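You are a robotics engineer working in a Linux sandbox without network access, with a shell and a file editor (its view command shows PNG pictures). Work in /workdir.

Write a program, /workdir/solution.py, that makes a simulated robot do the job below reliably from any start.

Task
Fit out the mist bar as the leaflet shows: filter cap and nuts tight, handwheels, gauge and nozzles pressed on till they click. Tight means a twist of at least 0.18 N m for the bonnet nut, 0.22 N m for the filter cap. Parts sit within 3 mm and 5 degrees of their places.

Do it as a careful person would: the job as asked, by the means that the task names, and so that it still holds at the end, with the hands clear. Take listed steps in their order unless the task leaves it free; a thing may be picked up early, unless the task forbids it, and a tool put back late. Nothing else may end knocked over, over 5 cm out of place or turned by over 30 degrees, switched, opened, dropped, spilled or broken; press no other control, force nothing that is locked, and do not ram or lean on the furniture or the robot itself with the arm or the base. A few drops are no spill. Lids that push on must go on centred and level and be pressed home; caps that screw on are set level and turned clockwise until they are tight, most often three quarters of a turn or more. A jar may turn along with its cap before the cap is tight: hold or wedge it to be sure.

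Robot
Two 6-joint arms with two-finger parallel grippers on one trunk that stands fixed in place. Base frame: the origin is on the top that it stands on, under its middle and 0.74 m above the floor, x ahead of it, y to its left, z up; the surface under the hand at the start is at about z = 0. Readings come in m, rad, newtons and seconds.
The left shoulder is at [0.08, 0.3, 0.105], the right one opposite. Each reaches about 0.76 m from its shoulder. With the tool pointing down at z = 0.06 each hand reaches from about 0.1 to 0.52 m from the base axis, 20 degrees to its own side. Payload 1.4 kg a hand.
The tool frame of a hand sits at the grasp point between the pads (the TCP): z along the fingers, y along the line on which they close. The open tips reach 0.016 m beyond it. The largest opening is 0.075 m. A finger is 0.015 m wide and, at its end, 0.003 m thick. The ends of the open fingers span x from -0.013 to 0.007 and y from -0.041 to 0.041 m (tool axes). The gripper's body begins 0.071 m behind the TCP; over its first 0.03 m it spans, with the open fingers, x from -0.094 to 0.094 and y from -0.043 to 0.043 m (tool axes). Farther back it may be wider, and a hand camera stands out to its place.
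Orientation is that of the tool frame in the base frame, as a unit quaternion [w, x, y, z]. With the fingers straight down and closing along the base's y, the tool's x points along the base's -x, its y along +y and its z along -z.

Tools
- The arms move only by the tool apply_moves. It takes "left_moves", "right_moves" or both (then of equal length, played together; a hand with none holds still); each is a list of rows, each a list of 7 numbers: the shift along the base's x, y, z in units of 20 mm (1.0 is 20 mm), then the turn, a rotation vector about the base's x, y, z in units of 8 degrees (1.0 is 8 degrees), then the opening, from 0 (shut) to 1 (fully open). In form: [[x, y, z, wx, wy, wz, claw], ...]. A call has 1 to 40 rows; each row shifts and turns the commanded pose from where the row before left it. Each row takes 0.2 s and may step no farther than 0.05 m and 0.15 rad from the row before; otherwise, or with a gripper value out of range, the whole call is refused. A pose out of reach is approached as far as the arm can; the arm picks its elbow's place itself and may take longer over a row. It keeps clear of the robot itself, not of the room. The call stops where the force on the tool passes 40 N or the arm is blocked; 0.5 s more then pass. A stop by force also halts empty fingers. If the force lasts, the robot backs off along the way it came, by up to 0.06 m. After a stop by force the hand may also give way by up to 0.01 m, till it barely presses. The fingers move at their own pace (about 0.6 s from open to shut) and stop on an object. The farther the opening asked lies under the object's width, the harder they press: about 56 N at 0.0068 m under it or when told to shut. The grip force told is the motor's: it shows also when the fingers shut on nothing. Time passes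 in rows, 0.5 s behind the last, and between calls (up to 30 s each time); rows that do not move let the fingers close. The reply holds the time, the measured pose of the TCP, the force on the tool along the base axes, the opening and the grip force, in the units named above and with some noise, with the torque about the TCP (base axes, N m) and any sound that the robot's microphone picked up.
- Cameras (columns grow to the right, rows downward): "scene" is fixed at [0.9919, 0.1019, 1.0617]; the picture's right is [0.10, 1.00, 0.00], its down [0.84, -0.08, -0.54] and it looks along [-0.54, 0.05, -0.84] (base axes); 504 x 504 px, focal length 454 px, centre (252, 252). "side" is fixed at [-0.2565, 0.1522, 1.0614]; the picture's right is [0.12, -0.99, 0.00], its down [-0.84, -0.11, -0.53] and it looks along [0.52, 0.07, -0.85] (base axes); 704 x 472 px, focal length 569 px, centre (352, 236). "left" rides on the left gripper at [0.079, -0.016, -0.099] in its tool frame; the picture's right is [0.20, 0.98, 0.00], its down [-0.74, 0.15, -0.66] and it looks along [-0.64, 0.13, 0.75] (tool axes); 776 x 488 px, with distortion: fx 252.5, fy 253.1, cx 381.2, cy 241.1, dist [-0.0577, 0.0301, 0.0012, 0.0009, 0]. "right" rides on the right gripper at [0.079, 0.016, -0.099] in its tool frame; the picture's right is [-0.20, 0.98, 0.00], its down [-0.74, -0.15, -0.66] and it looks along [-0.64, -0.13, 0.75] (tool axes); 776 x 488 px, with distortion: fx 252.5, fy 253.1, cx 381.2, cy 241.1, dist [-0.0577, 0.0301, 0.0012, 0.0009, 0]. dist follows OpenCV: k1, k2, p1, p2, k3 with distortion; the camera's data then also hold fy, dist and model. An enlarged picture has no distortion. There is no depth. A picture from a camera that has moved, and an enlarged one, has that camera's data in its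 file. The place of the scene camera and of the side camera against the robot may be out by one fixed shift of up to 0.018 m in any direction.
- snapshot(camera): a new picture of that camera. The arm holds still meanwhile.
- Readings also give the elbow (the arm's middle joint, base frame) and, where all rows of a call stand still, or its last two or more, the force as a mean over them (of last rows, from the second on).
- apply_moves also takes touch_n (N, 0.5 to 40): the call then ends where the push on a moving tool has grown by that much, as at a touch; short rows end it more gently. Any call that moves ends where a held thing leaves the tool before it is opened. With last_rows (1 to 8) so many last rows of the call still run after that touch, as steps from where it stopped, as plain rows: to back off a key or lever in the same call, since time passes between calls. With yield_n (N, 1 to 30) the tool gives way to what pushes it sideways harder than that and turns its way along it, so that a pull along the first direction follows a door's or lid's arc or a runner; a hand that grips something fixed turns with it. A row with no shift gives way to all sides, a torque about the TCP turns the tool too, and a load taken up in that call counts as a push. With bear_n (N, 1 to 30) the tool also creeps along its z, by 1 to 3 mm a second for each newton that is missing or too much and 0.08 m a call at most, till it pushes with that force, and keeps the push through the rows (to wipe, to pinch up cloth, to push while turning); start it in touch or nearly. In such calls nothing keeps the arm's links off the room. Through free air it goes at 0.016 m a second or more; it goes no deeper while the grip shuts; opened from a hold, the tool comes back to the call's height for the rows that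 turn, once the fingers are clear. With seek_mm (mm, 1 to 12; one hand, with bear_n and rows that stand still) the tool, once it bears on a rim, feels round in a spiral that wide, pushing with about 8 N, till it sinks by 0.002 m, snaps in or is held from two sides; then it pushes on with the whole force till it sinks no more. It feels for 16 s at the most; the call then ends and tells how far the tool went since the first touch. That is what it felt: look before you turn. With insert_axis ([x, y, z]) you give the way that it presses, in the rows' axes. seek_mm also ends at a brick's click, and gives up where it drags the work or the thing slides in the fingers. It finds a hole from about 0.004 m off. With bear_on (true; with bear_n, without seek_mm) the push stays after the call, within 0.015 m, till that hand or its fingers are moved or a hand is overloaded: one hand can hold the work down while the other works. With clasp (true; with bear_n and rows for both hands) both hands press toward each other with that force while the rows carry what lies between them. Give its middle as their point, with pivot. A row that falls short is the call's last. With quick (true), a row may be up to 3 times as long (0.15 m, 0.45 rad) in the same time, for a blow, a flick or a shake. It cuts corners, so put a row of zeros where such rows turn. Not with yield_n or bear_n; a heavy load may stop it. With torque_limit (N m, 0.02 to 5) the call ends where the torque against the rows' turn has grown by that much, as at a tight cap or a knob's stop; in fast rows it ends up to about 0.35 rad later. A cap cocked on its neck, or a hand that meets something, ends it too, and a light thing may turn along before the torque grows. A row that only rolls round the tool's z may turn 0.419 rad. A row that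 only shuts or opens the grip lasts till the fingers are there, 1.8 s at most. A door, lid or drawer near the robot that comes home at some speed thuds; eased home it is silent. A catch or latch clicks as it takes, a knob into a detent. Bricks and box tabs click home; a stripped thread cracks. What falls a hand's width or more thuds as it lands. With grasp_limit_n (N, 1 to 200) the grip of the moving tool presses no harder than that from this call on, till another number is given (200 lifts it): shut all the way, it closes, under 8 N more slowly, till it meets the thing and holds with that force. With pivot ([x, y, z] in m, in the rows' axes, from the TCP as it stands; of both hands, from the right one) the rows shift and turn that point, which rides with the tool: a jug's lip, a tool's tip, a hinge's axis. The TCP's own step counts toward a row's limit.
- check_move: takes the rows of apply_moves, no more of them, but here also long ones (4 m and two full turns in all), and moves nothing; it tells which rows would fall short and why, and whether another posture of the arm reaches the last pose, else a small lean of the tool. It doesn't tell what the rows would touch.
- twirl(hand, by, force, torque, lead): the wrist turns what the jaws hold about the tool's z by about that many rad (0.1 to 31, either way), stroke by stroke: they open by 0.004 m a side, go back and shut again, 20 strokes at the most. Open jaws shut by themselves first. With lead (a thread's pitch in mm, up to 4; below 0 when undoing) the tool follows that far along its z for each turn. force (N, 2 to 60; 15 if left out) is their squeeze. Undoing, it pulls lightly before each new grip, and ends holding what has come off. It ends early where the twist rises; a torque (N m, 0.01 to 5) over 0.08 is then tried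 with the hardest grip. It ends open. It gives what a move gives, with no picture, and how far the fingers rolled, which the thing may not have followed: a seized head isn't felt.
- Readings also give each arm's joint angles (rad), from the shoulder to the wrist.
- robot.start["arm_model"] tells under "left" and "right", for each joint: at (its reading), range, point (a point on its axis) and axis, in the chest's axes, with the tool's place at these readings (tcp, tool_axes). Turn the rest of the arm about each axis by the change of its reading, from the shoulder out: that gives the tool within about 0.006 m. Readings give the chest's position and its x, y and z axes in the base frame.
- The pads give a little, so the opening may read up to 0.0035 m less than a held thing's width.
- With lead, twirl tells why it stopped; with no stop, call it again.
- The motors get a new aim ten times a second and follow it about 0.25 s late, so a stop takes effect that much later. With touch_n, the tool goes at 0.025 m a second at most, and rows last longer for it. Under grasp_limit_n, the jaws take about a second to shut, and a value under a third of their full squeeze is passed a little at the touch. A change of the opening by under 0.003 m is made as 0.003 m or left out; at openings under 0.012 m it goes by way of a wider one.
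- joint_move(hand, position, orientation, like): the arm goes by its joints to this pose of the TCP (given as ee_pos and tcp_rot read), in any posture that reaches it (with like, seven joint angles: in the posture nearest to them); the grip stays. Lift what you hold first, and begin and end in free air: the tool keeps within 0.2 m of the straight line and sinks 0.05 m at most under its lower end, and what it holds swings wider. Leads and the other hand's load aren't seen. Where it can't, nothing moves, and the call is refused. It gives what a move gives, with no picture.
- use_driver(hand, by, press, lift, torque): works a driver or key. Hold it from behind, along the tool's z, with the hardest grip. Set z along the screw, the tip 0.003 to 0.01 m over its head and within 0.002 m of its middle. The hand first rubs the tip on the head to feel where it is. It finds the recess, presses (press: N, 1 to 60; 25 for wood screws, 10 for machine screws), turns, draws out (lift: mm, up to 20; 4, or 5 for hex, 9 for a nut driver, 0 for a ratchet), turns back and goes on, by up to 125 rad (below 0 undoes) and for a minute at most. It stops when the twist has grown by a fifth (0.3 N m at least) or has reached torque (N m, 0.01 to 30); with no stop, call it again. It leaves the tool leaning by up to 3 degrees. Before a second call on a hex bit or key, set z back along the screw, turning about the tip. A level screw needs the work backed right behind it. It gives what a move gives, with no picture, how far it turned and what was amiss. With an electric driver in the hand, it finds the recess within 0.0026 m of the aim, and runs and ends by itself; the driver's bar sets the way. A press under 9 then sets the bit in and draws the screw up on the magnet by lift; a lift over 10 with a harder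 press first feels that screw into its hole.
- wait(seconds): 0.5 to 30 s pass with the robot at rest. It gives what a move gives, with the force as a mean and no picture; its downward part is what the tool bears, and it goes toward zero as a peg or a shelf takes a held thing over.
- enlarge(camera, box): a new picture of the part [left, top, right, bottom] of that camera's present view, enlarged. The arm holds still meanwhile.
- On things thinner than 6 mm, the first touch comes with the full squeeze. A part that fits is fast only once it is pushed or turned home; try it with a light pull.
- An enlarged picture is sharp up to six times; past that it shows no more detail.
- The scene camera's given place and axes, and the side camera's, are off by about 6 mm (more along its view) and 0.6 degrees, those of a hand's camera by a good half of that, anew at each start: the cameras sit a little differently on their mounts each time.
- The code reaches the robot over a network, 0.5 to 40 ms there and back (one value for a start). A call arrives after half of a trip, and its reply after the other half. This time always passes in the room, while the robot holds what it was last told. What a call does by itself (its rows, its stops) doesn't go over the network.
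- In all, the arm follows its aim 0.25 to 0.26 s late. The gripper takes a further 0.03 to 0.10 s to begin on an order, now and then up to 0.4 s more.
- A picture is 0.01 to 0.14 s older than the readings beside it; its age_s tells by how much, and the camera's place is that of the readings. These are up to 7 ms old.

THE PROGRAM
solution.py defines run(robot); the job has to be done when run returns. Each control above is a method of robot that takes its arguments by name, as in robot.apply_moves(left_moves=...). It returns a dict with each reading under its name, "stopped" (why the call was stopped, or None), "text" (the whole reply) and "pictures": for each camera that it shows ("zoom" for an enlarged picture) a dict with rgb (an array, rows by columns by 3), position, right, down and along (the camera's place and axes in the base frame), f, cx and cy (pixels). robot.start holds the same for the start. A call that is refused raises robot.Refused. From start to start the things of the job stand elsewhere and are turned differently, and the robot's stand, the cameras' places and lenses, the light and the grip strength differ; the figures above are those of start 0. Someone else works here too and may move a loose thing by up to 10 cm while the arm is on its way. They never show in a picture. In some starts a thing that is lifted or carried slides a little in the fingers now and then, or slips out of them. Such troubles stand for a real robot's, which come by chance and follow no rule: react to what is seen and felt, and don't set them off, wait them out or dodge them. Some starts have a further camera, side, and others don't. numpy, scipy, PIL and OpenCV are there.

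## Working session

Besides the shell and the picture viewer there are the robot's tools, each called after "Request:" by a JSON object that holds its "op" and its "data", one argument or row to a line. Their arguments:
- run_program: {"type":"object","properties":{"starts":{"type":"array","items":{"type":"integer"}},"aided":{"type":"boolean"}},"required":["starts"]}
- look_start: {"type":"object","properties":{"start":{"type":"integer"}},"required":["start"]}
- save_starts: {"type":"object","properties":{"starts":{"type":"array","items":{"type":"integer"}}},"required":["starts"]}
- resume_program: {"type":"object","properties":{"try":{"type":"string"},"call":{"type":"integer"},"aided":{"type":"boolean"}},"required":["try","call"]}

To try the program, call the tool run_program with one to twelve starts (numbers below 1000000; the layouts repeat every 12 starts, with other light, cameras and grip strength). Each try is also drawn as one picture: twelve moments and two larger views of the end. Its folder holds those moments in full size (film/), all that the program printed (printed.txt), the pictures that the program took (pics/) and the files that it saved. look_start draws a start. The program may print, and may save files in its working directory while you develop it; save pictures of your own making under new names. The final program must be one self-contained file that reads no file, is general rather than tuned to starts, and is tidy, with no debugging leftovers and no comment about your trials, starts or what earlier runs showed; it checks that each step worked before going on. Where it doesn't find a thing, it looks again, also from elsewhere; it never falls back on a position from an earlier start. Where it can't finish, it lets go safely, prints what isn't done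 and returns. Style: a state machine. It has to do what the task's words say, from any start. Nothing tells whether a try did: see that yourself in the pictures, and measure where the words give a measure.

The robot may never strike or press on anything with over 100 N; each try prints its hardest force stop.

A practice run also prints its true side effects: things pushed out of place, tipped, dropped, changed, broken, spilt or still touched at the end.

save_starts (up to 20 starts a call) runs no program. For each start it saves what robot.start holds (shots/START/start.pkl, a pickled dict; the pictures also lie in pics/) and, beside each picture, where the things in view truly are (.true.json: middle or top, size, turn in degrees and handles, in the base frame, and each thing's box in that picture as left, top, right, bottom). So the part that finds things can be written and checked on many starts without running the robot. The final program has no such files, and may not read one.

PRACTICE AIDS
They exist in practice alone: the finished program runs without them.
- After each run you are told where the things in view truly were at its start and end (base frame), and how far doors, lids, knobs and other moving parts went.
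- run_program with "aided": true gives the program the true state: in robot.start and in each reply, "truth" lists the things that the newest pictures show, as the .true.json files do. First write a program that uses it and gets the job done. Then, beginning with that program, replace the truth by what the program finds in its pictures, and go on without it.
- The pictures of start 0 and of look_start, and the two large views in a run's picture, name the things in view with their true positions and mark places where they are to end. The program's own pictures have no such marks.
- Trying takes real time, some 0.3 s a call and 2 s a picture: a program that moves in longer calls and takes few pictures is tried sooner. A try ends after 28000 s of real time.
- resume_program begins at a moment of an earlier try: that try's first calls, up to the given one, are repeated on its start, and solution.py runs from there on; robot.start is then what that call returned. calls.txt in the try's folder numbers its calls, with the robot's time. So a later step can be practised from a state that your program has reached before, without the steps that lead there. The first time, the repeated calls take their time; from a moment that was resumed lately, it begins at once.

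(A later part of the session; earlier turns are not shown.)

Request:
{"op": "run_program", "data": {
  "starts": [12,13,14,15,16,17,18,19,20,21,22,23],
  "aided": true
}}

```text
start 12: the program ran to its end; ended at 2402 s after 1211 calls; force stops 0; side effects: none; picture: runs/037_start12/film.png
truly, at the start (base frame, m): valve cartridge middle [0.51, 0.036, 0.029], turned -9.0 degrees; valve cartridge middle [0.351, -0.147, 0.029], turned -65.0 degrees; valve cartridge middle [0.368, -0.069, 0.029], turned 32.0 degrees; filter screen middle [0.367, 0.513, 0.031], turned -134.0 degrees; sealing ring middle [0.75, 0.312, 0.031], turned -146.0 degrees; bonnet nut middle [0.292, 0.164, 0.008], turned -31.0 degrees; red handwheel middle [0.285, 0.283, 0.008], turned 165.0 degrees; blue mist nozzle middle [0.189, 0.042, 0.009], turned 128.0 degrees; bonnet nut middle [0.221, 0.127, 0.008], turned 142.0 degrees; red handwheel middle [0.522, 0.398, 0.008], turned 20.0 degrees; orange mist nozzle middle [0.415, -0.02, 0.009], turned -139.0 degrees; bonnet nut middle [0.155, -0.032, 0.008], turned -79.0 degrees; red handwheel middle [0.428, 0.277, 0.008], turned 141.0 degrees; orange mist nozzle middle [0.22, -0.012, 0.009], turned -20.0 degrees; bonnet nut middle [0.136, 0.209, 0.008], turned 161.0 degrees; red handwheel middle [0.468, 0.481, 0.008], turned 35.0 degrees
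truly, at the end (base frame, m): valve cartridge middle [0.368, 0.085, 0.069], turned 31.0 degrees; valve cartridge middle [0.319, 0.036, 0.069], turned -6.0 degrees; valve cartridge middle [0.467, 0.184, 0.07], turned 56.0 degrees; filter screen middle [0.563, 0.28, 0.071], turned 116.0 degrees; sealing ring middle [0.562, 0.28, 0.069], turned 177.0 degrees; bonnet nut middle [0.417, 0.134, 0.065], turned -107.0 degrees; red handwheel middle [0.368, 0.085, 0.096], turned 74.0 degrees; blue mist nozzle middle [0.514, 0.137, 0.075], turned 100.0 degrees; bonnet nut middle [0.467, 0.184, 0.065], turned 119.0 degrees; red handwheel middle [0.319, 0.036, 0.096], turned -70.0 degrees; orange mist nozzle middle [0.416, -0.02, 0.009], turned -65.0 degrees; bonnet nut middle [0.368, 0.085, 0.065], turned 98.0 degrees; red handwheel middle [0.417, 0.135, 0.096], turned 141.0 degrees; orange mist nozzle middle [0.464, 0.087, 0.075], turned 171.0 degrees; bonnet nut middle [0.318, 0.035, 0.065], turned 162.0 degrees; red handwheel middle [0.467, 0.184, 0.096], turned 75.0 degrees
Not done: orange nozzle

start 13: the program ran to its end; ended at 2295 s after 1174 calls; force stops 0; side effects: none; picture: runs/037_start13/film.png
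truly, at the start (base frame, m): valve cartridge middle [0.2, -0.006, 0.029], turned -45.0 degrees; valve cartridge middle [0.048, 0.174, 0.029], turned 9.0 degrees; valve cartridge middle [0.561, -0.036, 0.029], turned 59.0 degrees; valve cartridge middle [0.462, 0.116, 0.029], turned 135.0 degrees; filter screen middle [0.453, 0.348, 0.031], turned -111.0 degrees; sealing ring middle [0.364, 0.656, 0.031], turned -108.0 degrees; bonnet nut middle [0.107, 0.502, 0.008], turned -53.0 degrees; red handwheel middle [0.152, 0.436, 0.008], turned -156.0 degrees; blue mist nozzle middle [0.432, 0.266, 0.009], turned 8.0 degrees; bonnet nut middle [0.154, 0.345, 0.008], turned 50.0 degrees; red handwheel middle [0.433, 0.192, 0.008], turned 68.0 degrees; orange mist nozzle middle [0.349, -0.174, 0.009], turned -1.0 degrees; bonnet nut middle [0.19, 0.06, 0.008], turned -3.0 degrees; red handwheel middle [0.143, 0.269, 0.008], turned 159.0 degrees; orange mist nozzle middle [0.485, -0.005, 0.009], turned -147.0 degrees; bonnet nut middle [0.219, 0.204, 0.008], turned -130.0 degrees
truly, at the end (base frame, m): valve cartridge middle [0.3, 0.15, 0.069], turned 124.0 degrees; valve cartridge middle [0.048, 0.174, 0.029], turned 9.0 degrees; valve cartridge middle [0.3, 0.36, 0.069], turned 124.0 degrees; valve cartridge middle [0.3, 0.22, 0.069], turned -156.0 degrees; filter screen middle [0.3, 0.496, 0.071], turned 179.0 degrees; sealing ring middle [0.3, 0.495, 0.069], turned -140.0 degrees; bonnet nut middle [0.3, 0.36, 0.065], turned -90.0 degrees; red handwheel middle [0.3, 0.15, 0.096], turned -156.0 degrees; blue mist nozzle middle [0.366, 0.361, 0.075], turned 56.0 degrees; bonnet nut middle [0.154, 0.345, 0.008], turned 50.0 degrees; red handwheel middle [0.3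, 0.36, 0.096], turned -122.0 degrees; orange mist nozzle middle [0.366, 0.22, 0.075], turned -108.0 degrees; bonnet nut middle [0.3, 0.22, 0.065], turned 162.0 degrees; red handwheel middle [0.143, 0.269, 0.008], turned 159.0 degrees; orange mist nozzle middle [0.366, 0.29, 0.075], turned -115.0 degrees; bonnet nut middle [0.3, 0.15, 0.065], turned 36.0 degrees
Not done: cartridge, bonnet nut, handwheel

start 14: the program ran to its end; ended at 2682 s after 1421 calls; force stops 0; side effects: none; picture: runs/037_start14/film.png
truly, at the start (base frame, m): valve cartridge middle [0.284, 0.063, 0.029], turned -126.0 degrees; valve cartridge middle [0.319, 0.256, 0.029], turned 96.0 degrees; valve cartridge middle [0.162, 0.28, 0.029], turned -30.0 degrees; valve cartridge middle [0.335, -0.136, 0.029], turned 169.0 degrees; filter screen middle [0.408, 0.315, 0.031], turned 56.0 degrees; sealing ring middle [0.799, 0.322, 0.031], turned -110.0 degrees; bonnet nut middle [0.478, 0.099, 0.008], turned 24.0 degrees; red handwheel middle [0.223, 0.31, 0.008], turned -119.0 degrees; blue mist nozzle middle [0.208, 0.2, 0.009], turned -161.0 degrees; bonnet nut middle [0.339, 0.377, 0.008], turned 104.0 degrees; red handwheel middle [0.526, 0.422, 0.008], turned 2.0 degrees; orange mist nozzle middle [0.138, 0.074, 0.009], turned -78.0 degrees; bonnet nut middle [0.133, 0.228, 0.008], turned -44.0 degrees; red handwheel middle [0.441, 0.507, 0.008], turned -172.0 degrees; orange mist nozzle middle [0.236, 0.094, 0.009], turned 88.0 degrees; bonnet nut middle [0.316, -0.247, 0.008], turned 138.0 degrees
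truly, at the end (base frame, m): valve cartridge middle [0.467, 0.255, 0.07], turned 23.0 degrees; valve cartridge middle [0.417, 0.205, 0.069], turned -95.0 degrees; valve cartridge middle [0.318, 0.106, 0.069], turned -2.0 degrees; valve cartridge middle [0.367, 0.156, 0.069], turned -93.0 degrees; filter screen middle [0.563, 0.35, 0.071], turned -24.0 degrees; sealing ring middle [0.562, 0.349, 0.069], turned -50.0 degrees; bonnet nut middle [0.467, 0.255, 0.065], turned 92.0 degrees; red handwheel middle [0.467, 0.255, 0.096], turned -170.0 degrees; blue mist nozzle middle [0.514, 0.208, 0.075], turned -136.0 degrees; bonnet nut middle [0.417, 0.205, 0.065], turned 126.0 degrees; red handwheel middle [0.367, 0.156, 0.096], turned -78.0 degrees; orange mist nozzle middle [0.414, 0.109, 0.075], turned 160.0 degrees; bonnet nut middle [0.318, 0.106, 0.065], turned 108.0 degrees; red handwheel middle [0.417, 0.205, 0.096], turned -62.0 degrees; orange mist nozzle middle [0.464, 0.159, 0.075], turned -60.0 degrees; bonnet nut middle [0.368, 0.156, 0.065], turned -125.0 degrees
All parts are fitted.

start 15: the program ran to its end; ended at 2256 s after 1109 calls; force stops 0; side effects: none; picture: runs/037_start15/film.png
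truly, at the start (base frame, m): valve cartridge middle [0.494, -0.529, 0.029], turned 173.0 degrees; valve cartridge middle [0.34, -0.651, 0.029], turned 0.0 degrees; valve cartridge middle [0.314, -0.561, 0.029], turned -149.0 degrees; valve cartridge middle [0.25, -0.559, 0.029], turned -121.0 degrees; filter screen middle [0.571, -0.01, 0.031], turned 50.0 degrees; sealing ring middle [0.433, -0.03, 0.031], turned -88.0 degrees; bonnet nut middle [0.348, -0.049, 0.008], turned -43.0 degrees; red handwheel middle [0.11, -0.456, 0.008], turned 112.0 degrees; blue mist nozzle middle [0.278, -0.413, 0.014], turned -180.0 degrees; bonnet nut middle [0.122, -0.169, 0.008], turned -6.0 degrees; red handwheel middle [0.148, -0.039, 0.008], turned -177.0 degrees; orange mist nozzle middle [0.467, -0.401, 0.009], turned 25.0 degrees; bonnet nut middle [0.274, -0.634, 0.008], turned 93.0 degrees; red handwheel middle [0.242, -0.271, 0.008], turned 74.0 degrees; orange mist nozzle middle [0.133, -0.583, 0.009], turned -20.0 degrees; bonnet nut middle [0.566, -0.681, 0.008], turned -5.0 degrees
truly, at the end (base frame, m): valve cartridge middle [0.35, -0.29, 0.069], turned -168.0 degrees; valve cartridge middle [0.35, -0.36, 0.069], turned 160.0 degrees; valve cartridge middle [0.35, -0.5, 0.069], turned 19.0 degrees; valve cartridge middle [0.35, -0.43, 0.069], turned -21.0 degrees; filter screen middle [0.349, -0.155, 0.071], turned 79.0 degrees; sealing ring middle [0.35, -0.154, 0.081], turned 1.0 degrees; bonnet nut middle [0.35, -0.36, 0.065], turned -64.0 degrees; red handwheel middle [0.35, -0.43, 0.096], turned 153.0 degrees; blue mist nozzle middle [0.415, -0.5, 0.075], turned 86.0 degrees; bonnet nut middle [0.35, -0.43, 0.065], turned -51.0 degrees; red handwheel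 middle [0.35, -0.36, 0.096], turned -168.0 degrees; orange mist nozzle middle [0.467, -0.401, 0.009], turned 25.0 degrees; bonnet nut middle [0.35, -0.5, 0.065], turned -84.0 degrees; red handwheel middle [0.35, -0.29, 0.096], turned 34.0 degrees; orange mist nozzle middle [0.133, -0.583, 0.009], turned -20.0 degrees; bonnet nut middle [0.35, -0.29, 0.065], turned 62.0 degrees
Not done: sealing ring, filter cap, orange nozzle, orange nozzle

start 16: the program ran to its end; ended at 2338 s after 1195 calls; force stops 0; side effects: none; picture: runs/037_start16/film.png
truly, at the start (base frame, m): valve cartridge middle [0.202, -0.336, 0.029], turned 117.0 degrees; valve cartridge middle [0.501, -0.397, 0.029], turned -178.0 degrees; valve cartridge middle [0.535, -0.657, 0.029], turned 101.0 degrees; valve cartridge middle [0.301, -0.402, 0.029], turned 169.0 degrees; filter screen middle [0.413, 0.181, 0.031], turned 62.0 degrees; sealing ring middle [0.489, 0.089, 0.031], turned -86.0 degrees; bonnet nut middle [0.143, -0.137, 0.008], turned 55.0 degrees; red handwheel middle [0.393, 0.063, 0.008], turned -86.0 degrees; blue mist nozzle middle [0.506, -0.546, 0.009], turned -3.0 degrees; bonnet nut middle [0.494, -0.301, 0.008], turned 102.0 degrees; red handwheel middle [0.252, -0.146, 0.008], turned -125.0 degrees; orange mist nozzle middle [0.546, -0.707, 0.009], turned 1.0 degrees; bonnet nut middle [0.126, -0.425, 0.008], turned -139.0 degrees; red handwheel middle [0.135, 0.032, 0.008], turned 37.0 degrees; orange mist nozzle middle [0.546, -0.538, 0.009], turned 85.0 degrees; bonnet nut middle [0.266, -0.531, 0.008], turned -1.0 degrees
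truly, at the end (base frame, m): valve cartridge middle [0.35, -0.19, 0.069], turned 81.0 degrees; valve cartridge middle [0.35, -0.26, 0.069], turned -108.0 degrees; valve cartridge middle [0.35, -0.33, 0.069], turned 102.0 degrees; valve cartridge middle [0.35, -0.4, 0.069], turned 13.0 degrees; filter screen middle [0.351, -0.055, 0.071], turned 63.0 degrees; sealing ring middle [0.349, -0.055, 0.069], turned -47.0 degrees; bonnet nut middle [0.35, -0.19, 0.065], turned 8.0 degrees; red handwheel middle [0.35, -0.33, 0.096], turned -6.0 degrees; blue mist nozzle middle [0.416, -0.19, 0.075], turned -127.0 degrees; bonnet nut middle [0.35, -0.26, 0.065], turned 71.0 degrees; red handwheel middle [0.35, -0.26, 0.096], turned -95.0 degrees; orange mist nozzle middle [0.416, -0.259, 0.076], turned 63.0 degrees; bonnet nut middle [0.35, -0.33, 0.065], turned -59.0 degrees; red handwheel middle [0.35, -0.19, 0.096], turned 77.0 degrees; orange mist nozzle middle [0.416, -0.329, 0.075], turned -162.0 degrees; bonnet nut middle [0.35, -0.4, 0.065], turned 174.0 degrees
All parts are fitted.

start 17: the program ran to its end; ended at 2101 s after 1101 calls; force stops 0; side effects: none; picture: runs/037_start17/film.png
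truly, at the start (base frame, m): valve cartridge middle [0.827, -0.26, 0.029], turned -66.0 degrees; valve cartridge middle [0.784, -0.233, 0.029], turned -40.0 degrees; valve cartridge middle [0.622, -0.259, 0.029], turned 180.0 degrees; valve cartridge middle [0.58, -0.438, 0.029], turned -50.0 degrees; filter screen middle [0.364, 0.257, 0.031], turned 72.0 degrees; sealing ring middle [0.175, 0.059, 0.031], turned -45.0 degrees; bonnet nut middle [0.31, -0.515, 0.008], turned 113.0 degrees; red handwheel middle [0.204, -0.199, 0.008], turned 28.0 degrees; blue mist nozzle middle [0.397, -0.565, 0.009], turned -48.0 degrees; bonnet nut middle [0.364, -0.368, 0.008], turned 94.0 degrees; red handwheel middle [0.341, -0.277, 0.008], turned -55.0 degrees; orange mist nozzle middle [0.75, -0.285, 0.009], turned -4.0 degrees; bonnet nut middle [0.405, -0.311, 0.008], turned 47.0 degrees; red handwheel middle [0.261, -0.239, 0.008], turned -106.0 degrees; orange mist nozzle middle [0.652, -0.519, 0.009], turned 55.0 degrees; bonnet nut middle [0.42, -0.471, 0.008], turned 13.0 degrees
truly, at the end (base frame, m): valve cartridge middle [0.827, -0.26, 0.029], turned -66.0 degrees; valve cartridge middle [0.431, -0.22, 0.069], turned -46.0 degrees; valve cartridge middle [0.481, -0.269, 0.069], turned -171.0 degrees; valve cartridge middle [0.53, -0.318, 0.069], turned -28.0 degrees; filter screen middle [0.287, -0.074, 0.071], turned -57.0 degrees; sealing ring middle [0.175, 0.059, 0.031], turned -45.0 degrees; bonnet nut middle [0.481, -0.269, 0.065], turned 158.0 degrees; red handwheel middle [0.481, -0.269, 0.096], turned -62.0 degrees; blue mist nozzle middle [0.577, -0.271, 0.075], turned -159.0 degrees; bonnet nut middle [0.364, -0.368, 0.008], turned 94.0 degrees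; red handwheel middle [0.341, -0.277, 0.008], turned -55.0 degrees; orange mist nozzle middle [0.75, -0.285, 0.009], turned -4.0 degrees; bonnet nut middle [0.53, -0.318, 0.065], turned -8.0 degrees; red handwheel middle [0.431, -0.22, 0.096], turned -176.0 degrees; orange mist nozzle middle [0.527, -0.222, 0.075], turned 22.0 degrees; bonnet nut middle [0.431, -0.219, 0.065], turned 107.0 degrees
Not done: filter screen, sealing ring, filter cap, cartridge, bonnet nut, handwheel, orange nozzle, blue nozzle

start 18: the program ran to its end; ended at 2469 s after 1230 calls; force stops 0; side effects: none; picture: runs/037_start18/film.png
truly, at the start (base frame, m): valve cartridge middle [0.599, -0.626, 0.029], turned -43.0 degrees; valve cartridge middle [0.284, -0.382, 0.029], turned -150.0 degrees; valve cartridge middle [0.33, -0.638, 0.029], turned 156.0 degrees; valve cartridge middle [0.484, -0.582, 0.029], turned -95.0 degrees; filter screen middle [0.513, -0.147, 0.031], turned -178.0 degrees; sealing ring middle [0.459, 0.061, 0.031], turned -103.0 degrees; bonnet nut middle [0.256, -0.275, 0.008], turned 88.0 degrees; red handwheel middle [0.143, -0.08, 0.008], turned -80.0 degrees; blue mist nozzle middle [0.139, -0.43, 0.009], turned -106.0 degrees; bonnet nut middle [0.204, -0.087, 0.008], turned -101.0 degrees; red handwheel middle [0.261, -0.189, 0.008], turned 118.0 degrees; orange mist nozzle middle [0.577, -0.509, 0.009], turned 42.0 degrees; bonnet nut middle [0.257, -0.462, 0.008], turned 171.0 degrees; red handwheel middle [0.184, -0.204, 0.008], turned -121.0 degrees; orange mist nozzle middle [0.463, -0.364, 0.009], turned -81.0 degrees; bonnet nut middle [0.214, -0.549, 0.008], turned -21.0 degrees
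truly, at the end (base frame, m): valve cartridge middle [0.35, -0.33, 0.069], turned -33.0 degrees; valve cartridge middle [0.35, -0.19, 0.069], turned -130.0 degrees; valve cartridge middle [0.35, -0.4, 0.069], turned 26.0 degrees; valve cartridge middle [0.35, -0.26, 0.069], turned -16.0 degrees; filter screen middle [0.35, -0.054, 0.071], turned -107.0 degrees; sealing ring middle [0.351, -0.056, 0.069], turned -89.0 degrees; bonnet nut middle [0.35, -0.4, 0.065], turned -98.0 degrees; red handwheel middle [0.35, -0.19, 0.096], turned 70.0 degrees; blue mist nozzle middle [0.417, -0.189, 0.075], turned -128.0 degrees; bonnet nut middle [0.35, -0.26, 0.065], turned 162.0 degrees; red handwheel middle [0.35, -0.33, 0.096], turned 58.0 degrees; orange mist nozzle middle [0.416, -0.26, 0.075], turned -90.0 degrees; bonnet nut middle [0.35, -0.33, 0.065], turned -16.0 degrees; red handwheel middle [0.35, -0.26, 0.096], turned -81.0 degrees; orange mist nozzle middle [0.416, -0.33, 0.075], turned 149.0 degrees; bonnet nut middle [0.35, -0.19, 0.065], turned 43.0 degrees
All parts are fitted.

start 19: the program ran to its end; ended at 2919 s after 1519 calls; force stops 0; side effects: none; picture: runs/037_start19/film.png
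truly, at the start (base frame, m): valve cartridge middle [0.101, -0.128, 0.029], turned -15.0 degrees; valve cartridge middle [0.154, 0.329, 0.029], turned 69.0 degrees; valve cartridge middle [0.193, -0.214, 0.029], turned -123.0 degrees; valve cartridge middle [0.071, 0.05, 0.029], turned 124.0 degrees; filter screen middle [0.618, 0.424, 0.031], turned -125.0 degrees; sealing ring middle [0.759, 0.355, 0.031], turned -121.0 degrees; bonnet nut middle [0.29, 0.309, 0.008], turned -180.0 degrees; red handwheel middle [0.377, 0.292, 0.008], turned -45.0 degrees; blue mist nozzle middle [0.262, 0.088, 0.009], turned -128.0 degrees; bonnet nut middle [0.367, 0.387, 0.008], turned 121.0 degrees; red handwheel middle [0.485, 0.459, 0.008], turned -150.0 degrees; orange mist nozzle middle [0.386, -0.136, 0.009], turned 38.0 degrees; bonnet nut middle [0.163, 0.17, 0.008], turned 61.0 degrees; red handwheel middle [0.418, 0.344, 0.008], turned -175.0 degrees; orange mist nozzle middle [0.327, -0.131, 0.009], turned -177.0 degrees; bonnet nut middle [0.165, 0.253, 0.008], turned 30.0 degrees
truly, at the end (base frame, m): valve cartridge middle [0.467, 0.254, 0.069], turned 85.0 degrees; valve cartridge middle [0.318, 0.106, 0.069], turned -113.0 degrees; valve cartridge middle [0.368, 0.156, 0.069], turned 15.0 degrees; valve cartridge middle [0.417, 0.205, 0.07], turned -148.0 degrees; filter screen middle [0.562, 0.35, 0.071], turned -129.0 degrees; sealing ring middle [0.732, 0.374, 0.021], turned 174.0 degrees; bonnet nut middle [0.417, 0.205, 0.065], turned 63.0 degrees; red handwheel middle [0.318, 0.106, 0.096], turned -151.0 degrees; blue mist nozzle middle [0.365, 0.059, 0.075], turned 81.0 degrees; bonnet nut middle [0.368, 0.156, 0.065], turned 76.0 degrees;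 red handwheel middle [0.467, 0.254, 0.096], turned 159.0 degrees; orange mist nozzle middle [0.465, 0.158, 0.075], turned -173.0 degrees; bonnet nut middle [0.467, 0.255, 0.065], turned -145.0 degrees; red handwheel middle [0.417, 0.205, 0.096], turned 21.0 degrees; orange mist nozzle middle [0.415, 0.109, 0.075], turned 177.0 degrees; bonnet nut middle [0.318, 0.106, 0.065], turned 39.0 degrees
Not done: sealing ring, filter cap

start 20: the program ran to its end; ended at 2375 s after 1212 calls; force stops 0; side effects: none; picture: runs/037_start20/film.png
truly, at the start (base frame, m): valve cartridge middle [0.222, -0.463, 0.029], turned 147.0 degrees; valve cartridge middle [0.096, -0.535, 0.029], turned 169.0 degrees; valve cartridge middle [0.26, -0.598, 0.029], turned -17.0 degrees; valve cartridge middle [0.444, -0.808, 0.029], turned 102.0 degrees; filter screen middle [0.472, -0.162, 0.031], turned 75.0 degrees; sealing ring middle [0.424, -0.023, 0.031], turned -98.0 degrees; bonnet nut middle [0.273, -0.335, 0.008], turned -163.0 degrees; red handwheel middle [0.15, 0.012, 0.008], turned 20.0 degrees; blue mist nozzle middle [0.478, -0.469, 0.009], turned -60.0 degrees; bonnet nut middle [0.177, -0.358, 0.008], turned -7.0 degrees; red handwheel middle [0.487, -0.244, 0.008], turned 141.0 degrees; orange mist nozzle middle [0.495, -0.737, 0.009], turned -95.0 degrees; bonnet nut middle [0.568, -0.614, 0.008], turned -163.0 degrees; red handwheel middle [0.298, 0.086, 0.008], turned 86.0 degrees; orange mist nozzle middle [0.584, -0.718, 0.009], turned 173.0 degrees; bonnet nut middle [0.167, -0.58, 0.008], turned 122.0 degrees
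truly, at the end (base frame, m): valve cartridge middle [0.35, -0.43, 0.069], turned 16.0 degrees; valve cartridge middle [0.35, -0.5, 0.069], turned -142.0 degrees; valve cartridge middle [0.35, -0.36, 0.069], turned -28.0 degrees; valve cartridge middle [0.35, -0.29, 0.069], turned 162.0 degrees; filter screen middle [0.349, -0.155, 0.071], turned 25.0 degrees; sealing ring middle [0.35, -0.155, 0.069], turned -131.0 degrees; bonnet nut middle [0.35, -0.5, 0.065], turned 31.0 degrees; red handwheel middle [0.35, -0.5, 0.096], turned 179.0 degrees; blue mist nozzle middle [0.417, -0.29, 0.075], turned -167.0 degrees; bonnet nut middle [0.35, -0.36, 0.065], turned 148.0 degrees; red handwheel middle [0.35, -0.36, 0.096], turned 101.0 degrees; orange mist nozzle middle [0.416, -0.43, 0.075], turned -15.0 degrees; bonnet nut middle [0.35, -0.29, 0.065], turned -85.0 degrees; red handwheel middle [0.35, -0.43, 0.096], turned -5.0 degrees; orange mist nozzle middle [0.584, -0.718, 0.009], turned 173.0 degrees; bonnet nut middle [0.35, -0.43, 0.065], turned -175.0 degrees
Not done: orange nozzle

start 21: the program ran to its end; ended at 2373 s after 1261 calls; force stops 0; side effects: none; picture: runs/037_start21/film.png
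truly, at the start (base frame, m): valve cartridge middle [0.384, -0.153, 0.029], turned -43.0 degrees; valve cartridge middle [0.394, 0.234, 0.029], turned 125.0 degrees; valve cartridge middle [0.082, 0.158, 0.029], turned -159.0 degrees; valve cartridge middle [0.365, -0.301, 0.029], turned 148.0 degrees; filter screen middle [0.558, 0.094, 0.031], turned 51.0 degrees; sealing ring middle [0.798, 0.234, 0.031], turned -120.0 degrees; bonnet nut middle [0.518, 0.035, 0.008], turned -80.0 degrees; red handwheel middle [0.476, 0.441, 0.008], turned -150.0 degrees; blue mist nozzle middle [0.408, -0.029, 0.009], turned -63.0 degrees; bonnet nut middle [0.417, 0.299, 0.008], turned 157.0 degrees; red handwheel middle [0.348, 0.345, 0.008], turned 79.0 degrees; orange mist nozzle middle [0.148, 0.053, 0.009], turned 142.0 degrees; bonnet nut middle [0.212, 0.102, 0.008], turned -9.0 degrees; red handwheel middle [0.324, 0.17, 0.008], turned -31.0 degrees; orange mist nozzle middle [0.231, 0.018, 0.04], turned 116.0 degrees; bonnet nut middle [0.314, 0.277, 0.008], turned 45.0 degrees
truly, at the end (base frame, m): valve cartridge middle [0.368, 0.085, 0.069], turned -13.0 degrees; valve cartridge middle [0.467, 0.184, 0.069], turned -6.0 degrees; valve cartridge middle [0.417, 0.134, 0.07], turned -100.0 degrees; valve cartridge middle [0.318, 0.035, 0.069], turned -115.0 degrees; filter screen middle [0.563, 0.28, 0.071], turned 32.0 degrees; sealing ring middle [0.562, 0.28, 0.08], turned 175.0 degrees; bonnet nut middle [0.318, 0.035, 0.065], turned -110.0 degrees; red handwheel middle [0.467, 0.184, 0.096], turned 110.0 degrees; blue mist nozzle middle [0.408, -0.029, 0.009], turned -62.0 degrees; bonnet nut middle [0.368, 0.085, 0.065], turned -170.0 degrees; red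 handwheel middle [0.417, 0.134, 0.096], turned -172.0 degrees; orange mist nozzle middle [0.415, 0.039, 0.075], turned 180.0 degrees; bonnet nut middle [0.417, 0.134, 0.065], turned -76.0 degrees; red handwheel middle [0.368, 0.085, 0.096], turned 98.0 degrees; orange mist nozzle middle [0.464, 0.088, 0.075], turned 86.0 degrees; bonnet nut middle [0.467, 0.184, 0.065], turned -31.0 degrees
Not done: sealing ring, filter cap, blue nozzle

start 22: the program ran to its end; ended at 1669 s after 920 calls; force stops 0; side effects: none; picture: runs/037_start22/film.png
truly, at the start (base frame, m): valve cartridge middle [0.7, -0.412, 0.029], turned 56.0 degrees; valve cartridge middle [0.752, -0.185, 0.029], turned -97.0 degrees; valve cartridge middle [0.652, -0.185, 0.029], turned 162.0 degrees; valve cartridge middle [0.526, -0.428, 0.029], turned 13.0 degrees; filter screen middle [0.226, -0.071, 0.031], turned 14.0 degrees; sealing ring middle [0.288, 0.163, 0.031], turned -32.0 degrees; bonnet nut middle [0.377, -0.192, 0.008], turned 129.0 degrees; red handwheel middle [0.222, -0.195, 0.008], turned -174.0 degrees; blue mist nozzle middle [0.575, -0.105, 0.009], turned -24.0 degrees; bonnet nut middle [0.441, -0.462, 0.008], turned 90.0 degrees; red handwheel middle [0.394, -0.349, 0.008], turned 123.0 degrees; orange mist nozzle middle [0.573, -0.479, 0.009], turned 163.0 degrees; bonnet nut middle [0.455, -0.314, 0.008], turned -30.0 degrees; red handwheel middle [0.151, -0.025, 0.008], turned -7.0 degrees; orange mist nozzle middle [0.578, -0.319, 0.009], turned -126.0 degrees; bonnet nut middle [0.285, -0.288, 0.008], turned -156.0 degrees
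truly, at the end (base frame, m): valve cartridge middle [0.481, -0.198, 0.069], turned 114.0 degrees; valve cartridge middle [0.797, -0.176, 0.012], turned -79.0 degrees; valve cartridge middle [0.717, -0.184, 0.012], turned 155.0 degrees; valve cartridge middle [0.53, -0.248, 0.069], turned 13.0 degrees; filter screen middle [0.286, -0.003, 0.071], turned -47.0 degrees; sealing ring middle [0.287, -0.004, 0.069], turned -69.0 degrees; bonnet nut middle [0.377, -0.192, 0.008], turned 129.0 degrees; red handwheel middle [0.222, -0.195, 0.008], turned -174.0 degrees; blue mist nozzle middle [0.429, -0.052, 0.075], turned -101.0 degrees; bonnet nut middle [0.481, -0.198, 0.065], turned -175.0 degrees; red handwheel middle [0.394, -0.349, 0.008], turned 123.0 degrees; orange mist nozzle middle [0.528, -0.151, 0.075], turned 97.0 degrees; bonnet nut middle [0.455, -0.314, 0.008], turned -30.0 degrees; red handwheel middle [0.53, -0.248, 0.096], turned -76.0 degrees; orange mist nozzle middle [0.478, -0.101, 0.075], turned -61.0 degrees; bonnet nut middle [0.53, -0.247, 0.065], turned -133.0 degrees
Not done: filter cap, cartridge, bonnet nut, handwheel, cartridge, bonnet nut, handwheel

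start 23: the program ran to its end; ended at 2605 s after 1349 calls; force stops 0; side effects: none; picture: runs/037_start23/film.png
truly, at the start (base frame, m): valve cartridge middle [0.347, -0.313, 0.029], turned 34.0 degrees; valve cartridge middle [0.522, -0.421, 0.029], turned 149.0 degrees; valve cartridge middle [0.802, -0.44, 0.029], turned -35.0 degrees; valve cartridge middle [0.682, -0.376, 0.029], turned 36.0 degrees; filter screen middle [0.234, 0.168, 0.031], turned -73.0 degrees; sealing ring middle [0.186, 0.042, 0.031], turned -46.0 degrees; bonnet nut middle [0.294, -0.46, 0.008], turned 163.0 degrees; red handwheel middle [0.182, -0.299, 0.008], turned -64.0 degrees; blue mist nozzle middle [0.543, -0.333, 0.009], turned -66.0 degrees; bonnet nut middle [0.314, -0.543, 0.008], turned 20.0 degrees; red handwheel middle [0.207, -0.211, 0.008], turned 20.0 degrees; orange mist nozzle middle [0.66, -0.264, 0.009], turned -159.0 degrees; bonnet nut middle [0.297, -0.354, 0.008], turned -164.0 degrees; red handwheel middle [-0.068, -0.072, 0.008], turned -148.0 degrees; orange mist nozzle middle [0.442, -0.403, 0.009], turned -78.0 degrees; bonnet nut middle [0.463, -0.161, 0.008], turned 66.0 degrees
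truly, at the end (base frame, m): valve cartridge middle [0.46, -0.318, 0.07], turned 33.0 degrees; valve cartridge middle [0.41, -0.269, 0.069], turned 169.0 degrees; valve cartridge middle [0.311, -0.17, 0.069], turned 88.0 degrees; valve cartridge middle [0.36, -0.219, 0.07], turned 79.0 degrees; filter screen middle [0.217, -0.075, 0.071], turned -21.0 degrees; sealing ring middle [0.215, -0.074, 0.069], turned -55.0 degrees; bonnet nut middle [0.46, -0.318, 0.065], turned 156.0 degrees; red handwheel middle [0.41, -0.269, 0.096], turned 77.0 degrees; blue mist nozzle middle [0.358, -0.122, 0.075], turned -98.0 degrees; bonnet nut middle [0.41, -0.269, 0.065], turned 52.0 degrees; red handwheel middle [0.46, -0.318, 0.096], turned -159.0 degrees; orange mist nozzle middle [0.407, -0.173, 0.075], turned -87.0 degrees; bonnet nut middle [0.311, -0.17, 0.065], turned -134.0 degrees; red handwheel middle [-0.068, -0.072, 0.008], turned -148.0 degrees; orange mist nozzle middle [0.457, -0.221, 0.075], turned -130.0 degrees; bonnet nut middle [0.361, -0.219, 0.065], turned 30.0 degrees
Not done: handwheel
```

```bash
cd /workdir && cat dev/lg.sh && for s in 12 13 14 15 16 17 18 19 20 21 22 23; do echo "== $s: $(tail -n1 runs/037_start$s/log.txt)"; grep -a -c CRASH runs/037_start$s/log.txt; grep -a -E "MISSED|LOST|BAULK|SET ASIDE|LEAVE|LOOSEN|NOT THERE|GIVE UP|REFUSED|CRASH|known" runs/037_start$s/log.txt | awk '{printf "%s:%s%s ", $1,$3,($3=="GIVE"?$5$6:"")} END{print ""}' | cut -c1-700; done
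```

```text
#!/bin/bash
# lg.sh RUN START from to [extra grep -v pattern]
awk -v a=$3 -v b=$4 '$1>=a && $1<=b' /workdir/runs/$1_start$2/log.txt | grep -v "^[0-9]* t[0-9]* > \|held 1 0.[6789]\| F [0-9]\| seat 0.[6-9]\|sight  $\| fitted \| bar 0.[789]\| twist ${5:+\\|$5}" | sed 's/ t[0-9]* / /' | cut -c1-140
== 12: 1211 t2402 real 2118 robot 1899 cpu 107
0
76:known 989:NOT 1067:BAULK 1099:MISSED 1156:GIVE['orangenozzle'] 
== 13: 1174 t2295 real 1924 robot 1706 cpu 114
0
66:known 338:MISSED 411:NOT 453:GIVE['cartridge','bonnet 955:NOT 
== 14: 1421 t2682 real 2374 robot 2161 cpu 103
0
57:known 1087:BAULK 1087:BAULK 1087:BAULK 1087:BAULK 1087:BAULK 1087:SET 1319:NOT 
== 15: 1109 t2256 real 2031 robot 1651 cpu 237
0
67:known 132:LOST 166:MISSED 208:LOOSEN 241:GIVE['sealingring', 1012:GIVE['orangenozzle'] 1024:GIVE['orangenozzle'] 1046:NOT 
== 16: 1195 t2338 real 2029 robot 1855 cpu 74
0
58:known 950:NOT 1082:NOT 
== 17: 1101 t2101 real 1874 robot 1554 cpu 193
0
68:known 160:GIVE['filterscreen', 339:GIVE['cartridge','bonnet 796:NOT 811:MISSED 827:MISSED 840:MISSED 862:NOT 957:GIVE['orangenozzle'] 962:NOT 970:NOT 978:NOT 985:NOT 992:NOT 1005:MISSED 1011:NOT 1018:NOT 1036:MISSED 1097:GIVE['bluenozzle'] 
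== 18: 1230 t2470 real 2181 robot 1960 cpu 108
0
78:known 1165:NOT 
== 19: 1519 t2919 real 2410 robot 2118 cpu 184
0
53:known 61:MISSED 71:MISSED 74:NOT 100:NOT 111:MISSED 121:MISSED 143:BAULK 178:NOT 193:NOT 213:NOT 221:NOT 247:MISSED 250:NOT 286:GIVE['sealingring', 547:BAULK 552:BAULK 596:BAULK 1036:MISSED 1042:NOT 1051:MISSED 1158:BAULK 1164:BAULK 1168:BAULK 1172:BAULK 1275:SET 1275:LEAVE 1279:LOOSEN 1307:NOT 1404:NOT 
== 20: 1212 t2375 real 2078 robot 1878 cpu 96
0
75:known 159:NOT 1114:MISSED 1154:GIVE['orangenozzle'] 
== 21: 1261 t2374 real 2013 robot 1785 cpu 120
0
62:known 181:LOOSEN 188:NOT 195:NOT 220:GIVE['sealingring', 908:MISSED 919:MISSED 932:MISSED 938:NOT 1160:BAULK 1223:MISSED 1238:MISSED 1250:MISSED 1259:GIVE['bluenozzle'] 
== 22: 920 t1669 real 1517 robot 1276 cpu 142
0
59:known 164:NOT 191:GIVE['filtercap'] 236:MISSED 239:NOT 250:MISSED 258:MISSED 361:GIVE['cartridge','bonnet 412:GIVE['cartridge','bonnet 
== 23: 1349 t2605 real 2266 robot 2014 cpu 133
0
66:known 845:MISSED 931:MISSED 954:MISSED 967:GIVE['handwheel'] 1010:NOT 1019:NOT 1030:NOT 1214:MISSED 1278:SET 1278:LEAVE 1282:LOOSEN 
```

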